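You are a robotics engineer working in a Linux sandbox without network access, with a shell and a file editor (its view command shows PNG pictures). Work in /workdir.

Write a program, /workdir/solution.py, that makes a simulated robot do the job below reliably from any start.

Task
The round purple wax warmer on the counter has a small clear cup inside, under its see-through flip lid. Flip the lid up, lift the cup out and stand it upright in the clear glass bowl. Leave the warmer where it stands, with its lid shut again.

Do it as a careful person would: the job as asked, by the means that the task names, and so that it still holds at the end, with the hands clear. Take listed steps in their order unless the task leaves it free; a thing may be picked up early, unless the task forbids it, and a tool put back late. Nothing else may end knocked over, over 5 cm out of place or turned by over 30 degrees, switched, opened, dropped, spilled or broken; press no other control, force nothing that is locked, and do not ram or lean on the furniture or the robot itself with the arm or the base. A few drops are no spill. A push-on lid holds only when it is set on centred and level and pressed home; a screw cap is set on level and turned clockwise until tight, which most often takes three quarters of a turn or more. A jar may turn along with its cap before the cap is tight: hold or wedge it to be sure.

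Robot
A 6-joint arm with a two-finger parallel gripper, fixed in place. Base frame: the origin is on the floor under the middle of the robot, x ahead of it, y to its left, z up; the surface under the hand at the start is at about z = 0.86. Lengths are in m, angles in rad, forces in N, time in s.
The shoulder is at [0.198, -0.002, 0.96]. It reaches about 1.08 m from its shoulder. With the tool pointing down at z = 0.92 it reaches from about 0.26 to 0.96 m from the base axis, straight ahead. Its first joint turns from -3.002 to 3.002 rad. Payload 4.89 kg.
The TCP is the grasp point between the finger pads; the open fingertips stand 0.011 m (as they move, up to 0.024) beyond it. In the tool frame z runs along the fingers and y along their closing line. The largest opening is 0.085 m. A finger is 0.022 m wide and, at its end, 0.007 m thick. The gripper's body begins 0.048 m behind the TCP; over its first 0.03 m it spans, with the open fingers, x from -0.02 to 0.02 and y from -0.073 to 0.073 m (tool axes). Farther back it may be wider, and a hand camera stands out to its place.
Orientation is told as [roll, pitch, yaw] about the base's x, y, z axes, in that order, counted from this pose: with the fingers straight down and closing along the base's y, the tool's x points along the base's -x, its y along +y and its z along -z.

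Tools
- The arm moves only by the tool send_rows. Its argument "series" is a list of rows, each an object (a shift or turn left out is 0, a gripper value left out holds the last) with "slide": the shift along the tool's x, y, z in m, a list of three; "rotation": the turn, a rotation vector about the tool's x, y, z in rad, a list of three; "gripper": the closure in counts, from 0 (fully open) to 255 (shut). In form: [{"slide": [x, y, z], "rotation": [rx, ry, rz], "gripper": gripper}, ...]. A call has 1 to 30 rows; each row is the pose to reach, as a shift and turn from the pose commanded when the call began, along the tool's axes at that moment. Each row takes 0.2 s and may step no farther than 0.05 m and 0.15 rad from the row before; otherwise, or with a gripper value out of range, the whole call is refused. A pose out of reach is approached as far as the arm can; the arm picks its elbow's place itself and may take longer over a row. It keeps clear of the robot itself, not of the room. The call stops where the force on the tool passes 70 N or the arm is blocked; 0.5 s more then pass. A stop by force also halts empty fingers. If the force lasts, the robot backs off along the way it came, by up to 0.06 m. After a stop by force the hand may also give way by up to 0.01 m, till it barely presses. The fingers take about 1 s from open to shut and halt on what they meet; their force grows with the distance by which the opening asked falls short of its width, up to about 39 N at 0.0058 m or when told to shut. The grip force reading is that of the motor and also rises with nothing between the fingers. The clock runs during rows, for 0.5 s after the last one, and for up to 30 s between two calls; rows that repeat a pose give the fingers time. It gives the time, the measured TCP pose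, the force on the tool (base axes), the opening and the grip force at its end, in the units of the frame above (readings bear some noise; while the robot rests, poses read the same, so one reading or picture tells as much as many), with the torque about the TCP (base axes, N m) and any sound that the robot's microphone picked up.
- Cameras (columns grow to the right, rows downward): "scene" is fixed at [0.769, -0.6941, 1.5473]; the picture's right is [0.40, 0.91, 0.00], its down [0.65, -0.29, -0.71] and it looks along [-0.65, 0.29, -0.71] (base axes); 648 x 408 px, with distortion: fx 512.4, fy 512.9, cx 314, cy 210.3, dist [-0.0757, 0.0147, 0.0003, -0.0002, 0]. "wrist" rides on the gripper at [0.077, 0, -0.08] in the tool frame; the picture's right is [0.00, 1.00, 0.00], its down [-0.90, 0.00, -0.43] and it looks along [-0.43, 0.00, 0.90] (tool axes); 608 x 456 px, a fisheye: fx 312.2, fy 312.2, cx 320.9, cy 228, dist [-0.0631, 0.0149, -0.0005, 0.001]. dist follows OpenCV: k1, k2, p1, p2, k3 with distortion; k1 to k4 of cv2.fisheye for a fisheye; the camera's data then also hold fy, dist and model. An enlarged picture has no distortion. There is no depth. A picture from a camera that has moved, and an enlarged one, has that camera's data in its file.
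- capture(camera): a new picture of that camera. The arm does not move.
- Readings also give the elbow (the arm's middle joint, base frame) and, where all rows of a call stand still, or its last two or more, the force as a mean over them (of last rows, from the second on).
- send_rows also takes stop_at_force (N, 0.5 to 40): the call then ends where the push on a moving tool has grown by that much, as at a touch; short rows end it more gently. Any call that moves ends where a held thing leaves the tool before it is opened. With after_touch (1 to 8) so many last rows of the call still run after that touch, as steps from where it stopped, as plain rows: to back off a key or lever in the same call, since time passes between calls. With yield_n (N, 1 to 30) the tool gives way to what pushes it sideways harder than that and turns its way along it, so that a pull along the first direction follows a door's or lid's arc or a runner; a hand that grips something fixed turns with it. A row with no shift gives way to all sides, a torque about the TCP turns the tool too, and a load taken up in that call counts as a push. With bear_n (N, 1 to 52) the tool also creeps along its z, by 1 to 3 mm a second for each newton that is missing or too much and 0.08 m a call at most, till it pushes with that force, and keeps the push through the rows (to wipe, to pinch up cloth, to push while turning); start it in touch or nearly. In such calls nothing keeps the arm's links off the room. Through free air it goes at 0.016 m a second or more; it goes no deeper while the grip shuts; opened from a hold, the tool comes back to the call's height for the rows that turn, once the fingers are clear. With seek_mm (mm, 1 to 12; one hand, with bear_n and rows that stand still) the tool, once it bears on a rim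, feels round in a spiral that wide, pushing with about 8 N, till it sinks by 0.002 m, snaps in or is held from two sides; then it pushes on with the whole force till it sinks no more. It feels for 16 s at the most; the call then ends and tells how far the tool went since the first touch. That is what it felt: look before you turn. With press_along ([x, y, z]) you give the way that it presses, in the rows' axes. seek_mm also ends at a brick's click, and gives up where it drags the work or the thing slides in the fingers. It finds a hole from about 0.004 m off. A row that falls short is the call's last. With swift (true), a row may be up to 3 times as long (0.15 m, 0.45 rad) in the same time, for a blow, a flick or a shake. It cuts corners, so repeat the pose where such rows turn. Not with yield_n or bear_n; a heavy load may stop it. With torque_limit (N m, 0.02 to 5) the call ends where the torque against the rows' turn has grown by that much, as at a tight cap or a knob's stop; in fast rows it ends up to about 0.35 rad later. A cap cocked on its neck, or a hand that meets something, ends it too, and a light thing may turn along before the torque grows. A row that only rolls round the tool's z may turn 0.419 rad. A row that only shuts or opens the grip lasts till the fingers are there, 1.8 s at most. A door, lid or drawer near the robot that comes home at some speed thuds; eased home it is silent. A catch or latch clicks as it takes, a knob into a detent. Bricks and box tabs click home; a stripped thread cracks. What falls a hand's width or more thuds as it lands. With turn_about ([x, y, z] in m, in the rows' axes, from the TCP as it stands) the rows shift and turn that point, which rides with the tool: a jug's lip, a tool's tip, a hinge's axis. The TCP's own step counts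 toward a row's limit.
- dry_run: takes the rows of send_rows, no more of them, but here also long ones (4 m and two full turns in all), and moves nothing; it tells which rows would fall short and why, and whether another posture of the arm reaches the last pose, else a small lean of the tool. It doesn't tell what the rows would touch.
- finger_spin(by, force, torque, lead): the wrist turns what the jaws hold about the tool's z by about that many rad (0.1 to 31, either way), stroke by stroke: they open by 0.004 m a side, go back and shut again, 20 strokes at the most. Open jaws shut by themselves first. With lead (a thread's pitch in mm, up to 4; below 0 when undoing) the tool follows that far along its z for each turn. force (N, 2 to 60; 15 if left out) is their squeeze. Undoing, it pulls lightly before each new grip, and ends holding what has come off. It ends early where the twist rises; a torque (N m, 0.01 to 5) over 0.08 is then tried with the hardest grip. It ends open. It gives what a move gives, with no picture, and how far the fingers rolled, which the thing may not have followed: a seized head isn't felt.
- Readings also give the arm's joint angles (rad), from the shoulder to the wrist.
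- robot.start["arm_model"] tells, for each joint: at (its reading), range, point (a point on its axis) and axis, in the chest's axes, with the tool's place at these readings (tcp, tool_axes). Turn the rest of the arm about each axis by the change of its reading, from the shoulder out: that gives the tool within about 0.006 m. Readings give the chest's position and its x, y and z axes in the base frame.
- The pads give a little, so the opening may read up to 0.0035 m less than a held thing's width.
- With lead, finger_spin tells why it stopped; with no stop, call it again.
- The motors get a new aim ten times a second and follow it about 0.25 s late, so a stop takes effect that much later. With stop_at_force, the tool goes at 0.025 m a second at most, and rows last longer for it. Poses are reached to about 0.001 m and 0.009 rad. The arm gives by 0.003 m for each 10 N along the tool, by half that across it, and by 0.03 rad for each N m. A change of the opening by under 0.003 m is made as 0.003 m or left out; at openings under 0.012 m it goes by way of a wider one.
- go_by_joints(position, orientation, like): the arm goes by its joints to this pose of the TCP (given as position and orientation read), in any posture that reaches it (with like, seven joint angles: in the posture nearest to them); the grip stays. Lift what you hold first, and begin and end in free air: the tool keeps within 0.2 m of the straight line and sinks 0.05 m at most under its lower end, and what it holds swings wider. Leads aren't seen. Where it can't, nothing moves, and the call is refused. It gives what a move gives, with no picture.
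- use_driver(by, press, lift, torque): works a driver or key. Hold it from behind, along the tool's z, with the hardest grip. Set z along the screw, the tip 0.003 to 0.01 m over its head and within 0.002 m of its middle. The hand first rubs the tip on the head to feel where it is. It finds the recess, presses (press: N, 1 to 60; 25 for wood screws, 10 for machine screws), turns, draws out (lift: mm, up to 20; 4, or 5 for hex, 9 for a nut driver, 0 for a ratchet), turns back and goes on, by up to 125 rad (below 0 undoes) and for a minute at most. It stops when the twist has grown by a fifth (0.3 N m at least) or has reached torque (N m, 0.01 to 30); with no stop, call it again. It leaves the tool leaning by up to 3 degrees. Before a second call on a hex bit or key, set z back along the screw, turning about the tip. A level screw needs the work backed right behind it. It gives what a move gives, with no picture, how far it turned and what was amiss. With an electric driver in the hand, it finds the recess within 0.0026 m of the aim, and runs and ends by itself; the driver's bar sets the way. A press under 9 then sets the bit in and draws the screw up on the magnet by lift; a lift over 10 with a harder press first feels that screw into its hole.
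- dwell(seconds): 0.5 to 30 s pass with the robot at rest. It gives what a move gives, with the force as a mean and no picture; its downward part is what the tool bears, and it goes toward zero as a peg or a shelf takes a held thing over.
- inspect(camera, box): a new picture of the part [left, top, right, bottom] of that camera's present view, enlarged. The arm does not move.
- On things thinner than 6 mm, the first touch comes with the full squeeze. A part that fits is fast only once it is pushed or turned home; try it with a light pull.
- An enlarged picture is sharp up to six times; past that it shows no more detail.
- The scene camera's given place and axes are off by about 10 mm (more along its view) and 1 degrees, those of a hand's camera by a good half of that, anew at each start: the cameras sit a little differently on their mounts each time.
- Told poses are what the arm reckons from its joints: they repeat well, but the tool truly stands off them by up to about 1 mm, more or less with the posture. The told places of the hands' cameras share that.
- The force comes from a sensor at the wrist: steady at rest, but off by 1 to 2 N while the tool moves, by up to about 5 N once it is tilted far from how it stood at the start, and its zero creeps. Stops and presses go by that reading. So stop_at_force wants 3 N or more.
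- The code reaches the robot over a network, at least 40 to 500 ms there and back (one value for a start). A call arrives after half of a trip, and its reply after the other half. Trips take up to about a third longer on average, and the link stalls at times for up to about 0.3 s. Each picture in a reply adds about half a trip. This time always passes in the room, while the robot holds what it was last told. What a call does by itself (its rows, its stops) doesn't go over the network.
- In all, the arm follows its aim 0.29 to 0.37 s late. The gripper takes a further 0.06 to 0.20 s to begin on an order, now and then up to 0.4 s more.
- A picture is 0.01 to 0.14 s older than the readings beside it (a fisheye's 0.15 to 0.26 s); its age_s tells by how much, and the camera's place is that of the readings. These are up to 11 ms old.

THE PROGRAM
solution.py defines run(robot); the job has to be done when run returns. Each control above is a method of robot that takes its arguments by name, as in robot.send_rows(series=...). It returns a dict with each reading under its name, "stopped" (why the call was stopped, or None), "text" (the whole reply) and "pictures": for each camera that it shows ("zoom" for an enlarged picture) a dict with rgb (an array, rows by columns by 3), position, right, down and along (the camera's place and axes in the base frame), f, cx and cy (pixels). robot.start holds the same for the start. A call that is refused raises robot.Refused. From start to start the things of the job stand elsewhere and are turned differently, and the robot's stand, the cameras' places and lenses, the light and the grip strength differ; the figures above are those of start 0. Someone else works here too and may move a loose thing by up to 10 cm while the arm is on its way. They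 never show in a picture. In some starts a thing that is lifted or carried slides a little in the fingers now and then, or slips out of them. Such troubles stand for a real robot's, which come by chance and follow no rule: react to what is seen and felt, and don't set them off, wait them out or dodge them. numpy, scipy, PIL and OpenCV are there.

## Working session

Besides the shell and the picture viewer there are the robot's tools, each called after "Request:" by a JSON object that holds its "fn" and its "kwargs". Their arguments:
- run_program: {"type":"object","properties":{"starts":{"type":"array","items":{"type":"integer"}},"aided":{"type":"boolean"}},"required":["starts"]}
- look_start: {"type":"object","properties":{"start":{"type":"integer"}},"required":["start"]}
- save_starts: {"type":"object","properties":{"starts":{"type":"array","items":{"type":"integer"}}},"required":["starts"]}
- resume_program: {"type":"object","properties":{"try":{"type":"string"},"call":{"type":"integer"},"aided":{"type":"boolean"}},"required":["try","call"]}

Start 0 reads:
clock: 0.0
position: [0.188, -0.491, 1.1314]
orientation: [-0.002, 0.0, 0.0]
force: [0.0, 0.0, 0.0]
wrist_torque: [0.0, 0.0, 0.0]
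opening: 0.0852
finger_force: 0.1
joint angles: [-1.583, -0.007, 0.0, 1.607, 1.602, 1.571, -1.583]
elbow: [0.067, 0.0029, 1.3851]
chest position: [-0.0, -0.0, 0.96]
chest axes: [[1.0, 0.0, 0.0], [0.0, 1.0, 0.0], [0.0, 0.0, 1.0]]
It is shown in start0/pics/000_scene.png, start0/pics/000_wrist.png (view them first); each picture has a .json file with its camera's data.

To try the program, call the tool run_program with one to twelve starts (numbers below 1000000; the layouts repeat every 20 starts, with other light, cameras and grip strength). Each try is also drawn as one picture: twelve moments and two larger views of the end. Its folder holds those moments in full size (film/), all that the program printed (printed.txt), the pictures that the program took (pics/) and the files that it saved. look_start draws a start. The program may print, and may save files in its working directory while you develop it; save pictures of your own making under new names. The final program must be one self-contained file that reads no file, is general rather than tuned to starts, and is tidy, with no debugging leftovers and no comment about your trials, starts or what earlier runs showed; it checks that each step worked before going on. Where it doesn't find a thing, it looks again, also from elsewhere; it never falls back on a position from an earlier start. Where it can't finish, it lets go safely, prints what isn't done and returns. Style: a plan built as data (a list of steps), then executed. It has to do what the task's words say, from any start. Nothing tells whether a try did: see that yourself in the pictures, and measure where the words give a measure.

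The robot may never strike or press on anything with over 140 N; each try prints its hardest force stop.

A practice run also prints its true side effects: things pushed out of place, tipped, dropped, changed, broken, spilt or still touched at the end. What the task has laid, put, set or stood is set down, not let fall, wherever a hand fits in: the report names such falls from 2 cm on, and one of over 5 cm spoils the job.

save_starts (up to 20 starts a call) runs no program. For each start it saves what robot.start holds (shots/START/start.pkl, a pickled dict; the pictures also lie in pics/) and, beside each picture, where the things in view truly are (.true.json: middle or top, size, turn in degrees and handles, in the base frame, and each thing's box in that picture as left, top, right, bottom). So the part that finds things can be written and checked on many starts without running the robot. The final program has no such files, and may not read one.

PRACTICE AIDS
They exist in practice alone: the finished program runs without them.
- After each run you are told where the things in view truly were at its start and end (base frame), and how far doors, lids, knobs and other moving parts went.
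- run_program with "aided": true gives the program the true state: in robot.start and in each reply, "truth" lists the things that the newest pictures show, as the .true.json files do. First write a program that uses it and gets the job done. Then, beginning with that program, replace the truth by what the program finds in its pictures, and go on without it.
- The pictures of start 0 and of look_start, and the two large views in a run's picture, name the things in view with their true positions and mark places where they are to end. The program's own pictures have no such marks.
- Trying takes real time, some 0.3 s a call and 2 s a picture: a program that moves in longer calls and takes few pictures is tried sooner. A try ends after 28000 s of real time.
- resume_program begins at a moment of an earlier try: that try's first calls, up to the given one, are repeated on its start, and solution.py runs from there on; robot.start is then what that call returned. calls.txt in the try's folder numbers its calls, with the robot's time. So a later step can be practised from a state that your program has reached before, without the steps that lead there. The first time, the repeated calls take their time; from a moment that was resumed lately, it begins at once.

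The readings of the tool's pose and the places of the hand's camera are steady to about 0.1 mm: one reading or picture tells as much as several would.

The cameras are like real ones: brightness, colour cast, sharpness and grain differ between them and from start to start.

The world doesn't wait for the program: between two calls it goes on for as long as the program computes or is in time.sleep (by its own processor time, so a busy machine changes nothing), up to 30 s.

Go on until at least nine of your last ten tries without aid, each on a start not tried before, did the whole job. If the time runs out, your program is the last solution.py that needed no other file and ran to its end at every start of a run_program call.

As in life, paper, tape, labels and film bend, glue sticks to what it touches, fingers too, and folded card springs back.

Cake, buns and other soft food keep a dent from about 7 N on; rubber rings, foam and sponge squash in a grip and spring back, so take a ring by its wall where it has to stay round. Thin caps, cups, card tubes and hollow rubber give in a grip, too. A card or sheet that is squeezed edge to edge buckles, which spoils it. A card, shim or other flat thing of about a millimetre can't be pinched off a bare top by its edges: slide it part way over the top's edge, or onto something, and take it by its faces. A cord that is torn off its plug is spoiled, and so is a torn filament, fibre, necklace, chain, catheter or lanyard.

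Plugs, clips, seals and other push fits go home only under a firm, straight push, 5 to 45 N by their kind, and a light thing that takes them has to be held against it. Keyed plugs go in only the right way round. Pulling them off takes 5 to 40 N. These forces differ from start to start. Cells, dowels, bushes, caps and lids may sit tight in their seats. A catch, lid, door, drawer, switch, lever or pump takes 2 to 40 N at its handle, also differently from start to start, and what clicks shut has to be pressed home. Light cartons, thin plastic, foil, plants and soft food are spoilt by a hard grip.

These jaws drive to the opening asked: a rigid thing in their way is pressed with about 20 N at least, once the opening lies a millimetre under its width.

View /workdir/start0/pics/000_scene.png

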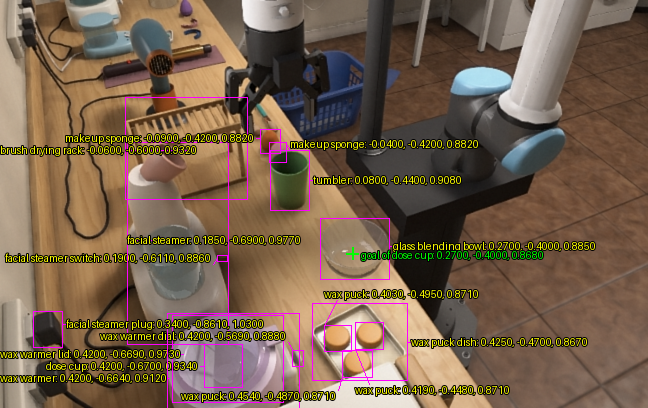

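View /workdir/start0/pics/000_wrist.png

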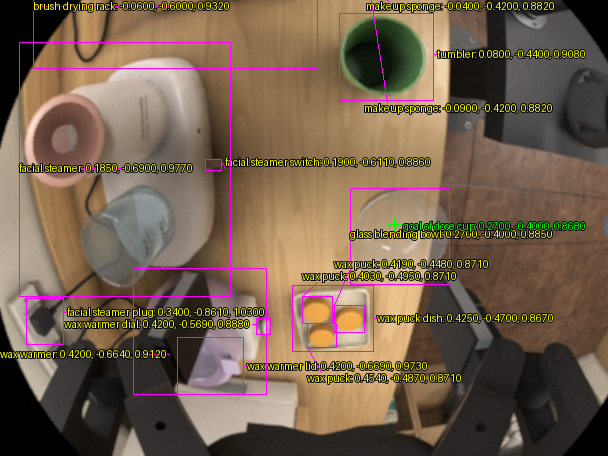

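```bash
cd /workdir; ls -laR . | head -50; cat start0/pics/*.json; nproc; free -g; python3 -c "import sys,cv2,scipy,numpy; print(sys.version, cv2.__version__, scipy.__version__, numpy.__version__)"; pip list 2>/dev/null
```

```text
.:
total 16
drwxr-xr-x  4 agent agent 4096 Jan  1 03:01 .
drwxr-xr-x 22 root  root  4096 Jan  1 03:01 ..
drwxr-xr-x  2 agent agent 4096 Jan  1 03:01 pics
drwxr-xr-x  3 agent agent 4096 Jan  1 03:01 start0

./pics:
total 8
drwxr-xr-x 2 agent agent 4096 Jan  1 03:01 .
drwxr-xr-x 4 agent agent 4096 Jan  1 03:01 ..

./start0:
total 12
drwxr-xr-x 3 agent agent 4096 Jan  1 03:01 .
drwxr-xr-x 4 agent agent 4096 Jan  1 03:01 ..
drwxr-xr-x 2 agent agent 4096 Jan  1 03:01 pics

./start0/pics:
total 764
drwxr-xr-x 2 agent agent   4096 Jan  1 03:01 .
drwxr-xr-x 3 agent agent   4096 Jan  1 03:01 ..
-rw-r--r-- 1 agent agent    276 Jan  1  1970 000_scene.json
-rw-r--r-- 1 agent agent 394437 Jan  1  1970 000_scene.png
-rw-r--r-- 1 agent agent    270 Jan  1  1970 000_wrist.json
-rw-r--r-- 1 agent agent 366862 Jan  1  1970 000_wrist.png
{"position": [0.769, -0.6941, 1.5473], "right": [0.4046, 0.9145, 0.0], "down": [0.6454, -0.2855, -0.7085], "along": [-0.6479, 0.2867, -0.7057], "f": 512.4, "cx": 314.0, "cy": 210.3, "fy": 512.9, "dist": [-0.0757, 0.0147, 0.0003, -0.0002, 0], "model": "radial", "age_s": 0.097}{"position": [0.1119, -0.4904, 1.2099], "right": [0.001, 1.0, 0.001], "down": [0.9031, -0.0013, 0.4294], "along": [0.4294, 0.0004, -0.9031], "f": 312.2, "cx": 320.9, "cy": 228.0, "fy": 312.2, "dist": [-0.0631, 0.0149, -0.0005, 0.001], "model": "fisheye", "age_s": 0.214}2
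               total        used        free      shared  buff/cache   available
Mem:               3           0           3           0           0           3
Swap:              0           0           0
3.13.15 (main, Aug  5 2026, 12:25:43) [GCC 15.3.0] 4.12.0 1.16.1 2.3.5
```

Request:
{"fn": "save_starts", "kwargs": {"starts": [0,1,2,3,4,5,6,7,8,9,10,11,12,13,14,15,16,17,18,19]}}

```text
shots/0: start.pkl, pics/000_scene.true.json, pics/000_wrist.true.json
shots/1: start.pkl, pics/000_scene.true.json, pics/000_wrist.true.json
shots/2: start.pkl, pics/000_scene.true.json, pics/000_wrist.true.json
shots/3: start.pkl, pics/000_scene.true.json, pics/000_wrist.true.json
shots/4: start.pkl, pics/000_scene.true.json, pics/000_wrist.true.json
shots/5: start.pkl, pics/000_scene.true.json, pics/000_wrist.true.json
shots/6: start.pkl, pics/000_scene.true.json, pics/000_wrist.true.json
shots/7: start.pkl, pics/000_scene.true.json, pics/000_wrist.true.json
shots/8: start.pkl, pics/000_scene.true.json, pics/000_wrist.true.json
shots/9: start.pkl, pics/000_scene.true.json, pics/000_wrist.true.json
shots/10: start.pkl, pics/000_scene.true.json, pics/000_wrist.true.json
shots/11: start.pkl, pics/000_scene.true.json, pics/000_wrist.true.json
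shots/12: start.pkl, pics/000_scene.true.json, pics/000_wrist.true.json
shots/13: start.pkl, pics/000_scene.true.json, pics/000_wrist.true.json
shots/14: start.pkl, pics/000_scene.true.json, pics/000_wrist.true.json
shots/15: start.pkl, pics/000_scene.true.json, pics/000_wrist.true.json
shots/16: start.pkl, pics/000_scene.true.json, pics/000_wrist.true.json
shots/17: start.pkl, pics/000_scene.true.json, pics/000_wrist.true.json
shots/18: start.pkl, pics/000_scene.true.json, pics/000_wrist.true.json
shots/19: start.pkl, pics/000_scene.true.json, pics/000_wrist.true.json
```

Request:
{"fn": "look_start", "kwargs": {"start": 1}}

```text
clock: 0.0
position: [0.3099, -0.4897, 1.0853]
orientation: [0.0, 0.0, 0.0]
force: [0.0, 0.0, 0.0]
wrist_torque: [0.0, 0.0, 0.0]
opening: 0.0853
finger_force: 0.0
joint angles: [-1.346, 0.106, 0.0, 1.606, 1.71, 1.571, -1.346]
elbow: [0.0768, -0.043, 1.383]
chest position: [-0.0, -0.0002, 0.96]
chest axes: [[1.0, 0.0, 0.0], [0.0, 1.0, 0.0], [0.0, 0.0, 1.0]]
pictures: runs/002_start1/pics/000_scene.png, runs/002_start1/pics/000_wrist.png
```

```bash
cd /workdir; ls -R shots/0; cat shots/0/pics/000_scene.true.json; echo; cat shots/0/pics/000_wrist.true.json; python3 -c "
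import pickle
s=pickle.load(open('shots/0/start.pkl','rb'))
for k,v in s.items():
    if k=='pictures':
        for c,p in v.items(): print(c,{a:(b.shape if a=='rgb' else b) for a,b in p.items()})
    else: print(k,repr(v))
"
```

```text
shots/0:
pics
start.pkl

shots/0/pics:
000_scene.json
000_scene.png
000_scene.true.json
000_wrist.json
000_wrist.png
000_wrist.true.json
{"time_s": 0.0, "things": [{"name": "dose cup", "centre": [0.42, -0.67, 0.934], "size": [0.048, 0.046, 0.04], "yaw": 0.0, "tilt": 0, "foot_top_z": [0.914, 0.954], "box": [204, 344, 242, 387]}, {"name": "glass blending bowl", "centre": [0.27, -0.4, 0.885], "size": [0.116, 0.116, 0.051], "yaw": -169.0, "tilt": 0, "foot_top_z": [0.86, 0.911], "box": [320, 218, 389, 279]}, {"name": "wax warmer lid", "centre": [0.42, -0.669, 0.973], "handles": [[0.42, -0.594, 0.97]], "moves": "turns", "axis": [1.0, 0.0, 0.0], "pivot": [0.42, -0.736, 0.967], "now": -0.0, "shut_open": [0.0, 105.0], "box": [172, 315, 283, 402]}, {"name": "tumbler", "centre": [0.08, -0.44, 0.908], "size": [0.072, 0.068, 0.095], "yaw": 180.0, "tilt": 0, "foot_top_z": [0.86, 0.955], "box": [270, 150, 309, 210]}, {"name": "facial steamer switch", "centre": [0.19, -0.611, 0.886], "handles": [[0.19, -0.608, 0.884]], "moves": "turns", "axis": [1.0, 0.0, 0.0], "pivot": [0.19, -0.622, 0.89], "now": -0.0, "shut_open": [0.0, 44.0], "box": [217, 255, 227, 261]}, {"name": "facial steamer", "centre": [0.185, -0.69, 0.977], "size": [0.26, 0.14, 0.233], "yaw": -180.0, "tilt": 0, "foot_top_z": [0.86, 1.093], "box": [127, 142, 228, 344]}, {"name": "wax puck", "centre": [0.403, -0.495, 0.871], "size": [0.043, 0.043, 0.014], "yaw": -173.0, "tilt": 0, "foot_top_z": [0.864, 0.878], "box": [324, 325, 351, 351]}, {"name": "wax warmer dial", "centre": [0.42, -0.569, 0.888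], "handles": [[0.42, -0.566, 0.888]], "moves": "turns", "axis": [0.0, -1.0, 0.0], "pivot": [0.42, -0.58, 0.888], "now": 0.0, "shut_open": [0.0, 140.0], "box": [292, 350, 303, 366]}, {"name": "makeup sponge", "centre": [-0.04, -0.42, 0.882], "corners": [[-0.049, -0.402, 0.882], [-0.056, -0.432, 0.878], [-0.031, -0.438, 0.882], [-0.024, -0.408, 0.878]], "top_z": 0.912, "box": [269, 142, 286, 162]}, {"name": "wax puck", "centre": [0.419, -0.448, 0.871], "size": [0.043, 0.043, 0.014], "yaw": -173.0, "tilt": 0, "foot_top_z": [0.864, 0.878], "box": [355, 322, 383, 349]}, {"name": "brush drying rack", "centre": [-0.06, -0.6, 0.932], "size": [0.1, 0.2, 0.144], "yaw": 180.0, "tilt": 0, "foot_top_z": [0.86, 1.004], "box": [125, 97, 247, 199]}, {"name": "wax puck dish", "centre": [0.425, -0.47, 0.867], "size": [0.115, 0.105, 0.014], "yaw": -173.0, "tilt": 0, "foot_top_z": [0.86, 0.874], "box": [312, 303, 407, 380]}, {"name": "wax warmer", "centre": [0.42, -0.664, 0.912], "size": [0.156, 0.168, 0.105], "yaw": -180.0, "tilt": 0, "foot_top_z": [0.86, 0.965], "box": [167, 313, 299, 430]}, {"name": "wax puck", "centre": [0.454, -0.487, 0.871], "size": [0.043, 0.043, 0.014], "yaw": -173.0, "tilt": 0, "foot_top_z": [0.864, 0.878], "box": [342, 350, 372, 377]}, {"name": "makeup sponge", "centre": [-0.09, -0.42, 0.882], "corners": [[-0.099, -0.402, 0.882], [-0.106, -0.432, 0.878], [-0.081, -0.438, 0.882], [-0.074, -0.408, 0.878]], "top_z": 0.912, "box": [260, 129, 280, 153]}, {"name": "facial steamer plug", "centre": [0.34, -0.861, 1.03], "size": [0.03, 0.034, 0.032], "yaw": -180.0, "tilt": 90, "foot_top_z": [1.013, 1.047], "box": [33, 311, 62, 347]}]}
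{"time_s": 0.0, "things": [{"name": "dose cup", "centre": [0.42, -0.67, 0.934], "size": [0.048, 0.046, 0.04], "yaw": 0.0, "tilt": 0, "foot_top_z": [0.914, 0.954]}, {"name": "glass blending bowl", "centre": [0.27, -0.4, 0.885], "size": [0.116, 0.116, 0.051], "yaw": -169.0, "tilt": 0, "foot_top_z": [0.86, 0.911], "box": [350, 188, 449, 284]}, {"name": "wax warmer lid", "centre": [0.42, -0.669, 0.973], "handles": [[0.42, -0.594, 0.97]], "moves": "turns", "axis": [1.0, 0.0, 0.0], "pivot": [0.42, -0.736, 0.967], "now": -0.0, "shut_open": [0.0, 105.0], "box": [177, 337, 243, 394]}, {"name": "tumbler", "centre": [0.08, -0.44, 0.908], "size": [0.072, 0.068, 0.095], "yaw": 180.0, "tilt": 0, "foot_top_z": [0.86, 0.955], "box": [339, 13, 433, 100]}, {"name": "facial steamer switch", "centre": [0.19, -0.611, 0.886], "handles": [[0.19, -0.608, 0.884]], "moves": "turns", "axis": [1.0, 0.0, 0.0], "pivot": [0.19, -0.622, 0.89], "now": -0.0, "shut_open": [0.0, 44.0], "box": [205, 159, 221, 170]}, {"name": "facial steamer", "centre": [0.185, -0.69, 0.977], "size": [0.26, 0.14, 0.233], "yaw": -180.0, "tilt": 0, "foot_top_z": [0.86, 1.093], "box": [19, 42, 230, 296]}, {"name": "wax puck", "centre": [0.403, -0.495, 0.871], "size": [0.043, 0.043, 0.014], "yaw": -173.0, "tilt": 0, "foot_top_z": [0.864, 0.878], "box": [302, 296, 332, 323]}, {"name": "wax warmer dial", "centre": [0.42, -0.569, 0.888], "handles": [[0.42, -0.566, 0.888]], "moves": "turns", "axis": [0.0, -1.0, 0.0], "pivot": [0.42, -0.58, 0.888], "now": 0.0, "shut_open": [0.0, 140.0], "box": [256, 318, 270, 334]}, {"name": "makeup sponge", "centre": [-0.04, -0.42, 0.882], "corners": [[-0.049, -0.402, 0.882], [-0.056, -0.432, 0.878], [-0.031, -0.438, 0.882], [-0.024, -0.408, 0.878]], "top_z": 0.912, "box": [366, -48, 411, -9]}, {"name":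 "wax puck", "centre": [0.419, -0.448, 0.871], "size": [0.043, 0.043, 0.014], "yaw": -173.0, "tilt": 0, "foot_top_z": [0.864, 0.878], "box": [334, 305, 364, 332]}, {"name": "brush drying rack", "centre": [-0.06, -0.6, 0.932], "size": [0.1, 0.2, 0.144], "yaw": 180.0, "tilt": 0, "foot_top_z": [0.86, 1.004], "box": [33, -107, 317, 68]}, {"name": "wax puck dish", "centre": [0.425, -0.47, 0.867], "size": [0.115, 0.105, 0.014], "yaw": -173.0, "tilt": 0, "foot_top_z": [0.86, 0.874], "box": [292, 285, 373, 351]}, {"name": "wax warmer", "centre": [0.42, -0.664, 0.912], "size": [0.156, 0.168, 0.105], "yaw": -180.0, "tilt": 0, "foot_top_z": [0.86, 0.965], "box": [133, 268, 266, 394]}, {"name": "wax puck", "centre": [0.454, -0.487, 0.871], "size": [0.043, 0.043, 0.014], "yaw": -173.0, "tilt": 0, "foot_top_z": [0.864, 0.878], "box": [307, 323, 336, 347]}, {"name": "makeup sponge", "centre": [-0.09, -0.42, 0.882], "corners": [[-0.099, -0.402, 0.882], [-0.106, -0.432, 0.878], [-0.081, -0.438, 0.882], [-0.074, -0.408, 0.878]], "top_z": 0.912, "box": [364, -80, 411, -43]}, {"name": "facial steamer plug", "centre": [0.34, -0.861, 1.03], "size": [0.03, 0.034, 0.032], "yaw": -180.0, "tilt": 90, "foot_top_z": [1.013, 1.047], "box": [26, 298, 63, 344]}]}stopped None
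text 'clock: 0.0\nposition: [0.188, -0.491, 1.1314]\norientation: [-0.002, 0.0, 0.0]\nforce: [0.0, 0.0, 0.0]\nwrist_torque: [0.0, 0.0, 0.0]\nopening: 0.0852\nfinger_force: 0.1\njoint angles: [-1.583, -0.007, 0.0, 1.607, 1.602, 1.571, -1.583]\nelbow: [0.067, 0.0029, 1.3851]\nchest position: [-0.0, -0.0, 0.96]\nchest axes: [[1.0, 0.0, 0.0], [0.0, 1.0, 0.0], [0.0, 0.0, 1.0]]'
clock 0.0
position [0.188, -0.491, 1.1314]
orientation [-0.002, 0.0, 0.0]
force [0.0, 0.0, 0.0]
wrist_torque [0.0, 0.0, 0.0]
opening 0.0852
finger_force 0.1
joint angles [-1.583, -0.007, 0.0, 1.607, 1.602, 1.571, -1.583]
elbow [0.067, 0.0029, 1.3851]
chest position [-0.0, -0.0, 0.96]
chest axes [[1.0, 0.0, 0.0], [0.0, 1.0, 0.0], [0.0, 0.0, 1.0]]
scene {'position': array([ 0.769 , -0.6941,  1.5473]), 'right': array([0.4046, 0.9145, 0.    ]), 'down': array([ 0.6454, -0.2855, -0.7085]), 'along': array([-0.6479,  0.2867, -0.7057]), 'f': 512.4, 'cx': 314.0, 'cy': 210.3, 'fy': 512.9, 'dist': array([-0.0757,  0.0147,  0.0003, -0.0002,  0.    ]), 'model': 'radial', 'age_s': 0.097, 'rgb': (408, 648, 3)}
wrist {'position': array([ 0.1119, -0.4904,  1.2099]), 'right': array([0.001, 1.   , 0.001]), 'down': array([ 0.9031, -0.0013,  0.4294]), 'along': array([ 4.294e-01,  4.000e-04, -9.031e-01]), 'f': 312.2, 'cx': 320.9, 'cy': 228.0, 'fy': 312.2, 'dist': array([-0.0631,  0.0149, -0.0005,  0.001 ]), 'model': 'fisheye', 'age_s': 0.214, 'rgb': (456, 608, 3)}
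arm_model {'at': [-1.58336, -0.00663, 0.0, 1.60727, 1.60204, 1.5708, -1.58389], 'range': [[-2.96706, 2.96706], [-1.65806, 1.95477], [0.0, 0.0], [0.03491, 2.86234], [-1.15192, 4.76475], [-2.96706, 2.96706], [-3.05433, 3.05433]], 'point': [[0.06, 0.0, 0.0], [0.198, -0.0017, 0.0], [0.198, -0.0017, 0.0], [0.067, 0.0027, 0.425], [0.0621, -0.389, 0.4133], [0.1891, -0.3906, 0.4133], [0.1879, -0.4908, 0.3135]], 'axis': [[0.0, 0.0, 1.0], [0.9999, -0.0125, 0.0], [0.0, 0.0, 0.0], [0.9999, -0.0125, 0.0], [-0.9999, 0.0125, 0.0], [0.0125, 0.9999, -0.0015], [0.0, -0.0015, -1.0]], 'slides': [False, False, False, False, False, False, False], 'tcp': [0.1879, -0.491, 0.1714], 'tool_axes': [[-1.0, -0.0005, 0.0], [-0.0005, 1.0, -0.0015], [0.0, -0.0015, -1.0]]}
```

View /workdir/runs/002_start1/pics/000_scene.png

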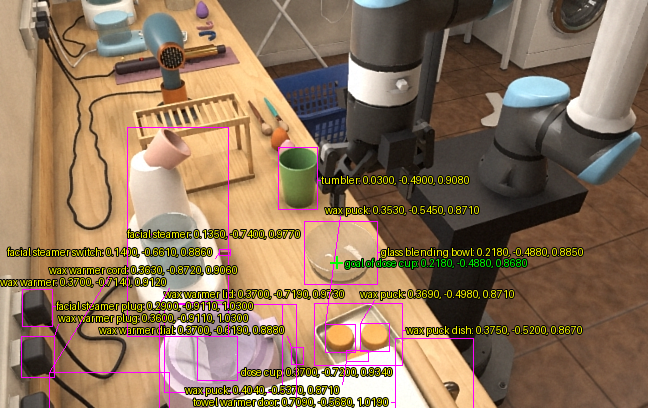

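```bash
cd /workdir; cat > tab.py <<'E'
import json,pickle,numpy as np
for i in range(20):
    s=pickle.load(open(f'shots/{i}/start.pkl','rb'))
    T={}
    for c in ('scene','wrist'):
        for t in json.load(open(f'shots/{i}/pics/000_{c}.true.json'))['things']:
            T[t['name']]=t
    print(i,'tcp',s['position'],s['orientation'],'chest',s['chest position'],'cam',s['pictures']['scene']['position'])
    for n in ('wax warmer','wax warmer lid','dose cup','glass blending bowl','tumbler','facial steamer','wax puck dish','towel warmer door'):
        t=T.get(n)
        if t: print('    ',n,{k:v for k,v in t.items() if k in('centre','size','yaw','handles','axis','pivot','now')})
E
python3 tab.py; python3 - <<'E'
import cv2,numpy as np
for c,n in(('scene',0),('wrist',1)):
  for h in (0,1):
    ims=[cv2.imread(f'/workdir/shots/{i}/pics/000_{c}.png') for i in range(h*10,h*10+10)]
    ims+= [np.zeros_like(ims[0])]*2
    cv2.imwrite(f'/workdir/m_{c}{h}.png',np.vstack([np.hstack(ims[r*3:r*3+3]) for r in range(4)]))
E
```

```text
0 tcp [0.188, -0.491, 1.1314] [-0.002, 0.0, 0.0] chest [-0.0, -0.0, 0.96] cam [ 0.769  -0.6941  1.5473]
     wax warmer {'centre': [0.42, -0.664, 0.912], 'size': [0.156, 0.168, 0.105], 'yaw': -180.0}
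     wax warmer lid {'centre': [0.42, -0.669, 0.973], 'handles': [[0.42, -0.594, 0.97]], 'axis': [1.0, 0.0, 0.0], 'pivot': [0.42, -0.736, 0.967], 'now': -0.0}
     dose cup {'centre': [0.42, -0.67, 0.934], 'size': [0.048, 0.046, 0.04], 'yaw': 0.0}
     glass blending bowl {'centre': [0.27, -0.4, 0.885], 'size': [0.116, 0.116, 0.051], 'yaw': -169.0}
     tumbler {'centre': [0.08, -0.44, 0.908], 'size': [0.072, 0.068, 0.095], 'yaw': 180.0}
     facial steamer {'centre': [0.185, -0.69, 0.977], 'size': [0.26, 0.14, 0.233], 'yaw': -180.0}
     wax puck dish {'centre': [0.425, -0.47, 0.867], 'size': [0.115, 0.105, 0.014], 'yaw': -173.0}
1 tcp [0.3099, -0.4897, 1.0853] [0.0, 0.0, 0.0] chest [-0.0, -0.0002, 0.96] cam [ 0.7565 -0.7347  1.5085]
     wax warmer {'centre': [0.37, -0.714, 0.912], 'size': [0.156, 0.168, 0.105], 'yaw': -180.0}
     wax warmer lid {'centre': [0.37, -0.719, 0.973], 'handles': [[0.37, -0.644, 0.97]], 'axis': [1.0, 0.0, 0.0], 'pivot': [0.37, -0.786, 0.967], 'now': -0.0}
     dose cup {'centre': [0.37, -0.72, 0.934], 'size': [0.048, 0.046, 0.04], 'yaw': 0.0}
     glass blending bowl {'centre': [0.218, -0.488, 0.885], 'size': [0.116, 0.116, 0.051], 'yaw': 58.0}
     tumbler {'centre': [0.03, -0.49, 0.908], 'size': [0.072, 0.068, 0.095], 'yaw': 180.0}
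     facial steamer {'centre': [0.135, -0.74, 0.977], 'size': [0.26, 0.14, 0.233], 'yaw': -180.0}
     wax puck dish {'centre': [0.375, -0.52, 0.867], 'size': [0.115, 0.105, 0.014], 'yaw': -173.0}
     towel warmer door {'centre': [0.709, -0.568, 1.019], 'handles': [[0.565, -0.526, 1.02]], 'axis': [0.0, 0.0, -1.0], 'pivot': [0.89, -0.56, 0.86], 'now': 0.0}
2 tcp [0.6108, -0.151, 1.107] [0.0, 0.0, 0.0] chest [-0.0, -0.0001, 0.96] cam [-0.0808 -0.7319  1.6238]
     wax warmer lid {'centre': [0.47, -0.669, 0.973], 'handles': [[0.47, -0.594, 0.97]], 'axis': [1.0, 0.0, 0.0], 'pivot': [0.47, -0.736, 0.967], 'now': -0.0}
     dose cup {'centre': [0.47, -0.67, 0.934], 'size': [0.048, 0.046, 0.04], 'yaw': 0.0}
     glass blending bowl {'centre': [0.273, -0.411, 0.885], 'size': [0.116, 0.116, 0.051], 'yaw': -150.0}
     wax puck dish {'centre': [0.475, -0.47, 0.867], 'size': [0.115, 0.105, 0.014], 'yaw': -173.0}
     towel warmer door {'centre': [0.809, -0.518, 1.019], 'handles': [[0.665, -0.476, 1.02]], 'axis': [0.0, 0.0, -1.0], 'pivot': [0.99, -0.51, 0.86], 'now': 0.0}
3 tcp [0.0558, -0.4885, 1.0837] [0.0, 0.0, 0.0] chest [-0.0003, -0.0, 0.9601] cam [ 0.659  -0.8407  1.6302]
     wax warmer lid {'centre': [0.47, -0.769, 0.973], 'handles': [[0.47, -0.694, 0.97]], 'axis': [1.0, 0.0, 0.0], 'pivot': [0.47, -0.836, 0.967], 'now': -0.0}
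     dose cup {'centre': [0.47, -0.77, 0.934], 'size': [0.048, 0.046, 0.04], 'yaw': 0.0}
     glass blending bowl {'centre': [0.293, -0.519, 0.885], 'size': [0.116, 0.116, 0.051], 'yaw': 157.0}
     tumbler {'centre': [0.13, -0.54, 0.908], 'size': [0.072, 0.068, 0.095], 'yaw': 180.0}
     facial steamer {'centre': [0.235, -0.79, 0.977], 'size': [0.26, 0.14, 0.233], 'yaw': -180.0}
4 tcp [0.2198, -0.5155, 1.1038] [0.0, 0.0, 0.0] chest [-0.0, 0.0, 0.96] cam [ 0.7566 -0.6484  1.5781]
     wax warmer {'centre': [0.42, -0.714, 0.912], 'size': [0.156, 0.168, 0.105], 'yaw': -180.0}
     wax warmer lid {'centre': [0.42, -0.719, 0.973], 'handles': [[0.42, -0.644, 0.97]], 'axis': [1.0, 0.0, 0.0], 'pivot': [0.42, -0.786, 0.967], 'now': -0.0}
     dose cup {'centre': [0.42, -0.72, 0.934], 'size': [0.048, 0.046, 0.04], 'yaw': 0.0}
     glass blending bowl {'centre': [0.228, -0.496, 0.885], 'size': [0.116, 0.116, 0.051], 'yaw': 150.0}
     tumbler {'centre': [0.08, -0.49, 0.908], 'size': [0.072, 0.068, 0.095], 'yaw': 180.0}
     facial steamer {'centre': [0.185, -0.74, 0.977], 'size': [0.26, 0.14, 0.233], 'yaw': -180.0}
     wax puck dish {'centre': [0.425, -0.52, 0.867], 'size': [0.115, 0.105, 0.014], 'yaw': -173.0}
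5 tcp [0.3326, -0.4513, 1.1515] [0.0, 0.0, 0.0] chest [0.0, -0.0, 0.96] cam [ 0.8403 -0.6054  1.5579]
     wax warmer {'centre': [0.47, -0.714, 0.912], 'size': [0.156, 0.168, 0.105], 'yaw': -180.0}
     wax warmer lid {'centre': [0.47, -0.719, 0.973], 'handles': [[0.47, -0.644, 0.97]], 'axis': [1.0, 0.0, 0.0], 'pivot': [0.47, -0.786, 0.967], 'now': -0.0}
     dose cup {'centre': [0.47, -0.72, 0.934], 'size': [0.048, 0.046, 0.04], 'yaw': 0.0}
     glass blending bowl {'centre': [0.31, -0.486, 0.885], 'size': [0.116, 0.116, 0.051], 'yaw': 62.0}
     tumbler {'centre': [0.13, -0.49, 0.908], 'size': [0.072, 0.068, 0.095], 'yaw': 180.0}
     facial steamer {'centre': [0.235, -0.74, 0.977], 'size': [0.26, 0.14, 0.233], 'yaw': -180.0}
     wax puck dish {'centre': [0.475, -0.52, 0.867], 'size': [0.115, 0.105, 0.014], 'yaw': -173.0}
6 tcp [0.5453, -0.1327, 1.1583] [0.0, -0.001, 0.004] chest [0.0001, -0.0001, 0.96] cam [ 0.0825 -0.8537  1.6945]
     wax warmer lid {'centre': [0.47, -0.719, 0.973], 'handles': [[0.47, -0.644, 0.97]], 'axis': [1.0, 0.0, 0.0], 'pivot': [0.47, -0.786, 0.967], 'now': -0.0}
     dose cup {'centre': [0.47, -0.72, 0.934], 'size': [0.048, 0.046, 0.04], 'yaw': 0.0}
     glass blending bowl {'centre': [0.272, -0.472, 0.885], 'size': [0.116, 0.116, 0.051], 'yaw': 176.0}
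7 tcp [0.0521, -0.4822, 1.0983] [0.002, 0.0, 0.002] chest [-0.0001, 0.0002, 0.9599] cam [ 0.7308 -0.4486  1.5829]
     wax warmer lid {'centre': [0.42, -0.719, 0.973], 'handles': [[0.42, -0.644, 0.97]], 'axis': [1.0, 0.0, 0.0], 'pivot': [0.42, -0.786, 0.967], 'now': -0.0}
     dose cup {'centre': [0.42, -0.72, 0.934], 'size': [0.048, 0.046, 0.04], 'yaw': 0.0}
     glass blending bowl {'centre': [0.219, -0.531, 0.885], 'size': [0.116, 0.116, 0.051], 'yaw': -62.0}
     tumbler {'centre': [0.08, -0.49, 0.908], 'size': [0.072, 0.068, 0.095], 'yaw': 180.0}
     facial steamer {'centre': [0.185, -0.74, 0.977], 'size': [0.26, 0.14, 0.233], 'yaw': -180.0}
     wax puck dish {'centre': [0.425, -0.52, 0.867], 'size': [0.115, 0.105, 0.014], 'yaw': -173.0}
8 tcp [0.5224, -0.2039, 1.1447] [0.0, 0.0, 0.004] chest [0.0, 0.0, 0.9598] cam [ 6.0000e-04 -8.0860e-01  1.6125e+00]
     wax warmer lid {'centre': [0.42, -0.669, 0.973], 'handles': [[0.42, -0.594, 0.97]], 'axis': [1.0, 0.0, 0.0], 'pivot': [0.42, -0.736, 0.967], 'now': -0.0}
     dose cup {'centre': [0.42, -0.67, 0.934], 'size': [0.048, 0.046, 0.04], 'yaw': 0.0}
     glass blending bowl {'centre': [0.287, -0.464, 0.885], 'size': [0.116, 0.116, 0.051], 'yaw': -177.0}
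     wax puck dish {'centre': [0.425, -0.47, 0.867], 'size': [0.115, 0.105, 0.014], 'yaw': -173.0}
     towel warmer door {'centre': [0.759, -0.518, 1.019], 'handles': [[0.615, -0.476, 1.02]], 'axis': [0.0, 0.0, -1.0], 'pivot': [0.94, -0.51, 0.86], 'now': 0.0}
9 tcp [-0.2016, -0.7492, 1.1169] [0.0, 0.0, 0.0] chest [0.0, -0.0001, 0.9599] cam [ 0.7676 -0.509   1.5406]
     wax warmer lid {'centre': [0.42, -0.719, 0.973], 'handles': [[0.42, -0.644, 0.97]], 'axis': [1.0, 0.0, 0.0], 'pivot': [0.42, -0.786, 0.967], 'now': -0.0}
     dose cup {'centre': [0.42, -0.72, 0.934], 'size': [0.048, 0.046, 0.04], 'yaw': 0.0}
     glass blending bowl {'centre': [0.204, -0.578, 0.885], 'size': [0.116, 0.116, 0.051], 'yaw': -107.0}
10 tcp [-0.2291, -0.7414, 1.116] [0.0, 0.0, 0.0] chest [-0.0001, 0.0001, 0.9599] cam [ 0.6098 -0.22    1.6231]
     wax warmer lid {'centre': [0.37, -0.669, 0.973], 'handles': [[0.37, -0.594, 0.97]], 'axis': [1.0, 0.0, 0.0], 'pivot': [0.37, -0.736, 0.967], 'now': -0.0}
     dose cup {'centre': [0.37, -0.67, 0.934], 'size': [0.048, 0.046, 0.04], 'yaw': 0.0}
     glass blending bowl {'centre': [0.147, -0.484, 0.885], 'size': [0.116, 0.116, 0.051], 'yaw': 81.0}
     facial steamer {'centre': [0.135, -0.69, 0.977], 'size': [0.26, 0.14, 0.233], 'yaw': -180.0}
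11 tcp [-0.2058, -0.7482, 1.113] [0.0, 0.0, -0.002] chest [-0.0001, -0.0001, 0.96] cam [ 0.6348 -0.8184  1.6352]
     wax warmer lid {'centre': [0.42, -0.719, 0.973], 'handles': [[0.42, -0.644, 0.97]], 'axis': [1.0, 0.0, 0.0], 'pivot': [0.42, -0.786, 0.967], 'now': -0.0}
     dose cup {'centre': [0.42, -0.72, 0.934], 'size': [0.048, 0.046, 0.04], 'yaw': 0.0}
     glass blending bowl {'centre': [0.234, -0.457, 0.885], 'size': [0.116, 0.116, 0.051], 'yaw': -65.0}
12 tcp [0.2859, -0.3339, 1.0682] [0.0, 0.0, 0.0] chest [-0.0001, -0.0001, 0.9599] cam [ 0.7463 -0.2751  1.5885]
     wax warmer {'centre': [0.42, -0.714, 0.912], 'size': [0.156, 0.168, 0.105], 'yaw': -180.0}
     wax warmer lid {'centre': [0.42, -0.719, 0.973], 'handles': [[0.42, -0.644, 0.97]], 'axis': [1.0, 0.0, 0.0], 'pivot': [0.42, -0.786, 0.967], 'now': -0.0}
     dose cup {'centre': [0.42, -0.72, 0.934], 'size': [0.048, 0.046, 0.04], 'yaw': 0.0}
     glass blending bowl {'centre': [0.261, -0.449, 0.885], 'size': [0.116, 0.116, 0.051], 'yaw': -36.0}
     tumbler {'centre': [0.08, -0.49, 0.908], 'size': [0.072, 0.068, 0.095], 'yaw': 180.0}
     facial steamer {'centre': [0.185, -0.74, 0.977], 'size': [0.26, 0.14, 0.233], 'yaw': -180.0}
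     wax puck dish {'centre': [0.425, -0.52, 0.867], 'size': [0.115, 0.105, 0.014], 'yaw': -173.0}
13 tcp [0.4741, -0.2001, 1.0736] [-0.002, 0.0, 0.0] chest [0.0002, -0.0001, 0.9602] cam [ 0.8342 -0.5974  1.5173]
     wax warmer lid {'centre': [0.37, -0.669, 0.973], 'handles': [[0.37, -0.594, 0.97]], 'axis': [1.0, 0.0, 0.0], 'pivot': [0.37, -0.736, 0.967], 'now': -0.0}
     dose cup {'centre': [0.37, -0.67, 0.934], 'size': [0.048, 0.046, 0.04], 'yaw': 0.0}
     glass blending bowl {'centre': [0.177, -0.475, 0.885], 'size': [0.116, 0.116, 0.051], 'yaw': -76.0}
     wax puck dish {'centre': [0.375, -0.47, 0.867], 'size': [0.115, 0.105, 0.014], 'yaw': -173.0}
     towel warmer door {'centre': [0.709, -0.518, 1.019], 'handles': [[0.565, -0.476, 1.02]], 'axis': [0.0, 0.0, -1.0], 'pivot': [0.89, -0.51, 0.86], 'now': 0.0}
14 tcp [0.3476, -0.4219, 1.1024] [0.0, 0.0, -0.002] chest [0.0, -0.0, 0.9601] cam [ 1.0121 -0.8361  1.7294]
     wax warmer {'centre': [0.37, -0.764, 0.912], 'size': [0.156, 0.168, 0.105], 'yaw': -180.0}
     wax warmer lid {'centre': [0.37, -0.769, 0.973], 'handles': [[0.37, -0.694, 0.97]], 'axis': [1.0, 0.0, 0.0], 'pivot': [0.37, -0.836, 0.967], 'now': -0.0}
     dose cup {'centre': [0.37, -0.77, 0.934], 'size': [0.048, 0.046, 0.04], 'yaw': 0.0}
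     glass blending bowl {'centre': [0.161, -0.574, 0.885], 'size': [0.116, 0.116, 0.051], 'yaw': 163.0}
     tumbler {'centre': [0.03, -0.54, 0.908], 'size': [0.072, 0.068, 0.095], 'yaw': 180.0}
     wax puck dish {'centre': [0.375, -0.57, 0.867], 'size': [0.115, 0.105, 0.014], 'yaw': -173.0}
     towel warmer door {'centre': [0.709, -0.618, 1.019], 'handles': [[0.565, -0.576, 1.02]], 'axis': [0.0, 0.0, -1.0], 'pivot': [0.89, -0.61, 0.86], 'now': 0.0}
15 tcp [0.2611, -0.3543, 1.135] [0.0, 0.0, 0.0] chest [-0.0, 0.0002, 0.9602] cam [ 0.8343 -0.5818  1.5368]
     wax warmer lid {'centre': [0.42, -0.719, 0.973], 'handles': [[0.42, -0.644, 0.97]], 'axis': [1.0, 0.0, 0.0], 'pivot': [0.42, -0.786, 0.967], 'now': -0.0}
     dose cup {'centre': [0.42, -0.72, 0.934], 'size': [0.048, 0.046, 0.04], 'yaw': 0.0}
     glass blending bowl {'centre': [0.198, -0.44, 0.885], 'size': [0.116, 0.116, 0.051], 'yaw': -91.0}
     tumbler {'centre': [0.08, -0.49, 0.908], 'size': [0.072, 0.068, 0.095], 'yaw': 180.0}
     wax puck dish {'centre': [0.425, -0.52, 0.867], 'size': [0.115, 0.105, 0.014], 'yaw': -173.0}
16 tcp [0.2838, -0.4627, 1.1213] [0.0, 0.0, 0.0] chest [-0.0001, 0.0, 0.96] cam [ 0.7908 -0.3656  1.4862]
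     wax warmer {'centre': [0.37, -0.664, 0.912], 'size': [0.156, 0.168, 0.105], 'yaw': -180.0}
     wax warmer lid {'centre': [0.37, -0.669, 0.973], 'handles': [[0.37, -0.594, 0.97]], 'axis': [1.0, 0.0, 0.0], 'pivot': [0.37, -0.736, 0.967], 'now': -0.0}
     dose cup {'centre': [0.37, -0.67, 0.934], 'size': [0.048, 0.046, 0.04], 'yaw': 0.0}
     glass blending bowl {'centre': [0.141, -0.468, 0.885], 'size': [0.116, 0.116, 0.051], 'yaw': -176.0}
     tumbler {'centre': [0.03, -0.44, 0.908], 'size': [0.072, 0.068, 0.095], 'yaw': 180.0}
     facial steamer {'centre': [0.135, -0.69, 0.977], 'size': [0.26, 0.14, 0.233], 'yaw': -180.0}
     wax puck dish {'centre': [0.375, -0.47, 0.867], 'size': [0.115, 0.105, 0.014], 'yaw': -173.0}
17 tcp [0.0285, -0.5376, 1.1129] [0.0, 0.0, 0.0] chest [0.0001, 0.0001, 0.9599] cam [0.5725 0.0232 1.9156]
     wax warmer lid {'centre': [0.47, -0.719, 0.973], 'handles': [[0.47, -0.644, 0.97]], 'axis': [1.0, 0.0, 0.0], 'pivot': [0.47, -0.786, 0.967], 'now': -0.0}
     dose cup {'centre': [0.47, -0.72, 0.934], 'size': [0.048, 0.046, 0.04], 'yaw': 0.0}
     glass blending bowl {'centre': [0.249, -0.569, 0.885], 'size': [0.116, 0.116, 0.051], 'yaw': -1.0}
     tumbler {'centre': [0.13, -0.49, 0.908], 'size': [0.072, 0.068, 0.095], 'yaw': 180.0}
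     facial steamer {'centre': [0.235, -0.74, 0.977], 'size': [0.26, 0.14, 0.233], 'yaw': -180.0}
18 tcp [0.5309, -0.2432, 1.0951] [0.0, 0.0, 0.0] chest [0.0001, -0.0002, 0.9603] cam [ 0.8538 -0.4469  1.602 ]
     wax warmer lid {'centre': [0.42, -0.669, 0.973], 'handles': [[0.42, -0.594, 0.97]], 'axis': [1.0, 0.0, 0.0], 'pivot': [0.42, -0.736, 0.967], 'now': -0.0}
     dose cup {'centre': [0.42, -0.67, 0.934], 'size': [0.048, 0.046, 0.04], 'yaw': 0.0}
     glass blending bowl {'centre': [0.228, -0.398, 0.885], 'size': [0.116, 0.116, 0.051], 'yaw': -128.0}
     wax puck dish {'centre': [0.425, -0.47, 0.867], 'size': [0.115, 0.105, 0.014], 'yaw': -173.0}
     towel warmer door {'centre': [0.759, -0.518, 1.019], 'handles': [[0.615, -0.476, 1.02]], 'axis': [0.0, 0.0, -1.0], 'pivot': [0.94, -0.51, 0.86], 'now': 0.0}
19 tcp [0.4418, -0.3628, 1.0738] [0.0, 0.0, 0.0] chest [-0.0002, -0.0, 0.96] cam [ 0.8432 -0.6664  1.4876]
     wax warmer {'centre': [0.47, -0.664, 0.912], 'size': [0.156, 0.168, 0.105], 'yaw': -180.0}
     wax warmer lid {'centre': [0.47, -0.669, 0.973], 'handles': [[0.47, -0.594, 0.97]], 'axis': [1.0, 0.0, 0.0], 'pivot': [0.47, -0.736, 0.967], 'now': -0.0}
     dose cup {'centre': [0.47, -0.67, 0.934], 'size': [0.048, 0.046, 0.04], 'yaw': 0.0}
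     glass blending bowl {'centre': [0.26, -0.517, 0.885], 'size': [0.116, 0.116, 0.051], 'yaw': -117.0}
     tumbler {'centre': [0.13, -0.44, 0.908], 'size': [0.072, 0.068, 0.095], 'yaw': 180.0}
     facial steamer {'centre': [0.235, -0.69, 0.977], 'size': [0.26, 0.14, 0.233], 'yaw': -180.0}
     wax puck dish {'centre': [0.475, -0.47, 0.867], 'size': [0.115, 0.105, 0.014], 'yaw': -173.0}
     towel warmer door {'centre': [0.809, -0.518, 1.019], 'handles': [[0.665, -0.476, 1.02]], 'axis': [0.0, 0.0, -1.0], 'pivot': [0.99, -0.51, 0.86], 'now': 0.0}
```

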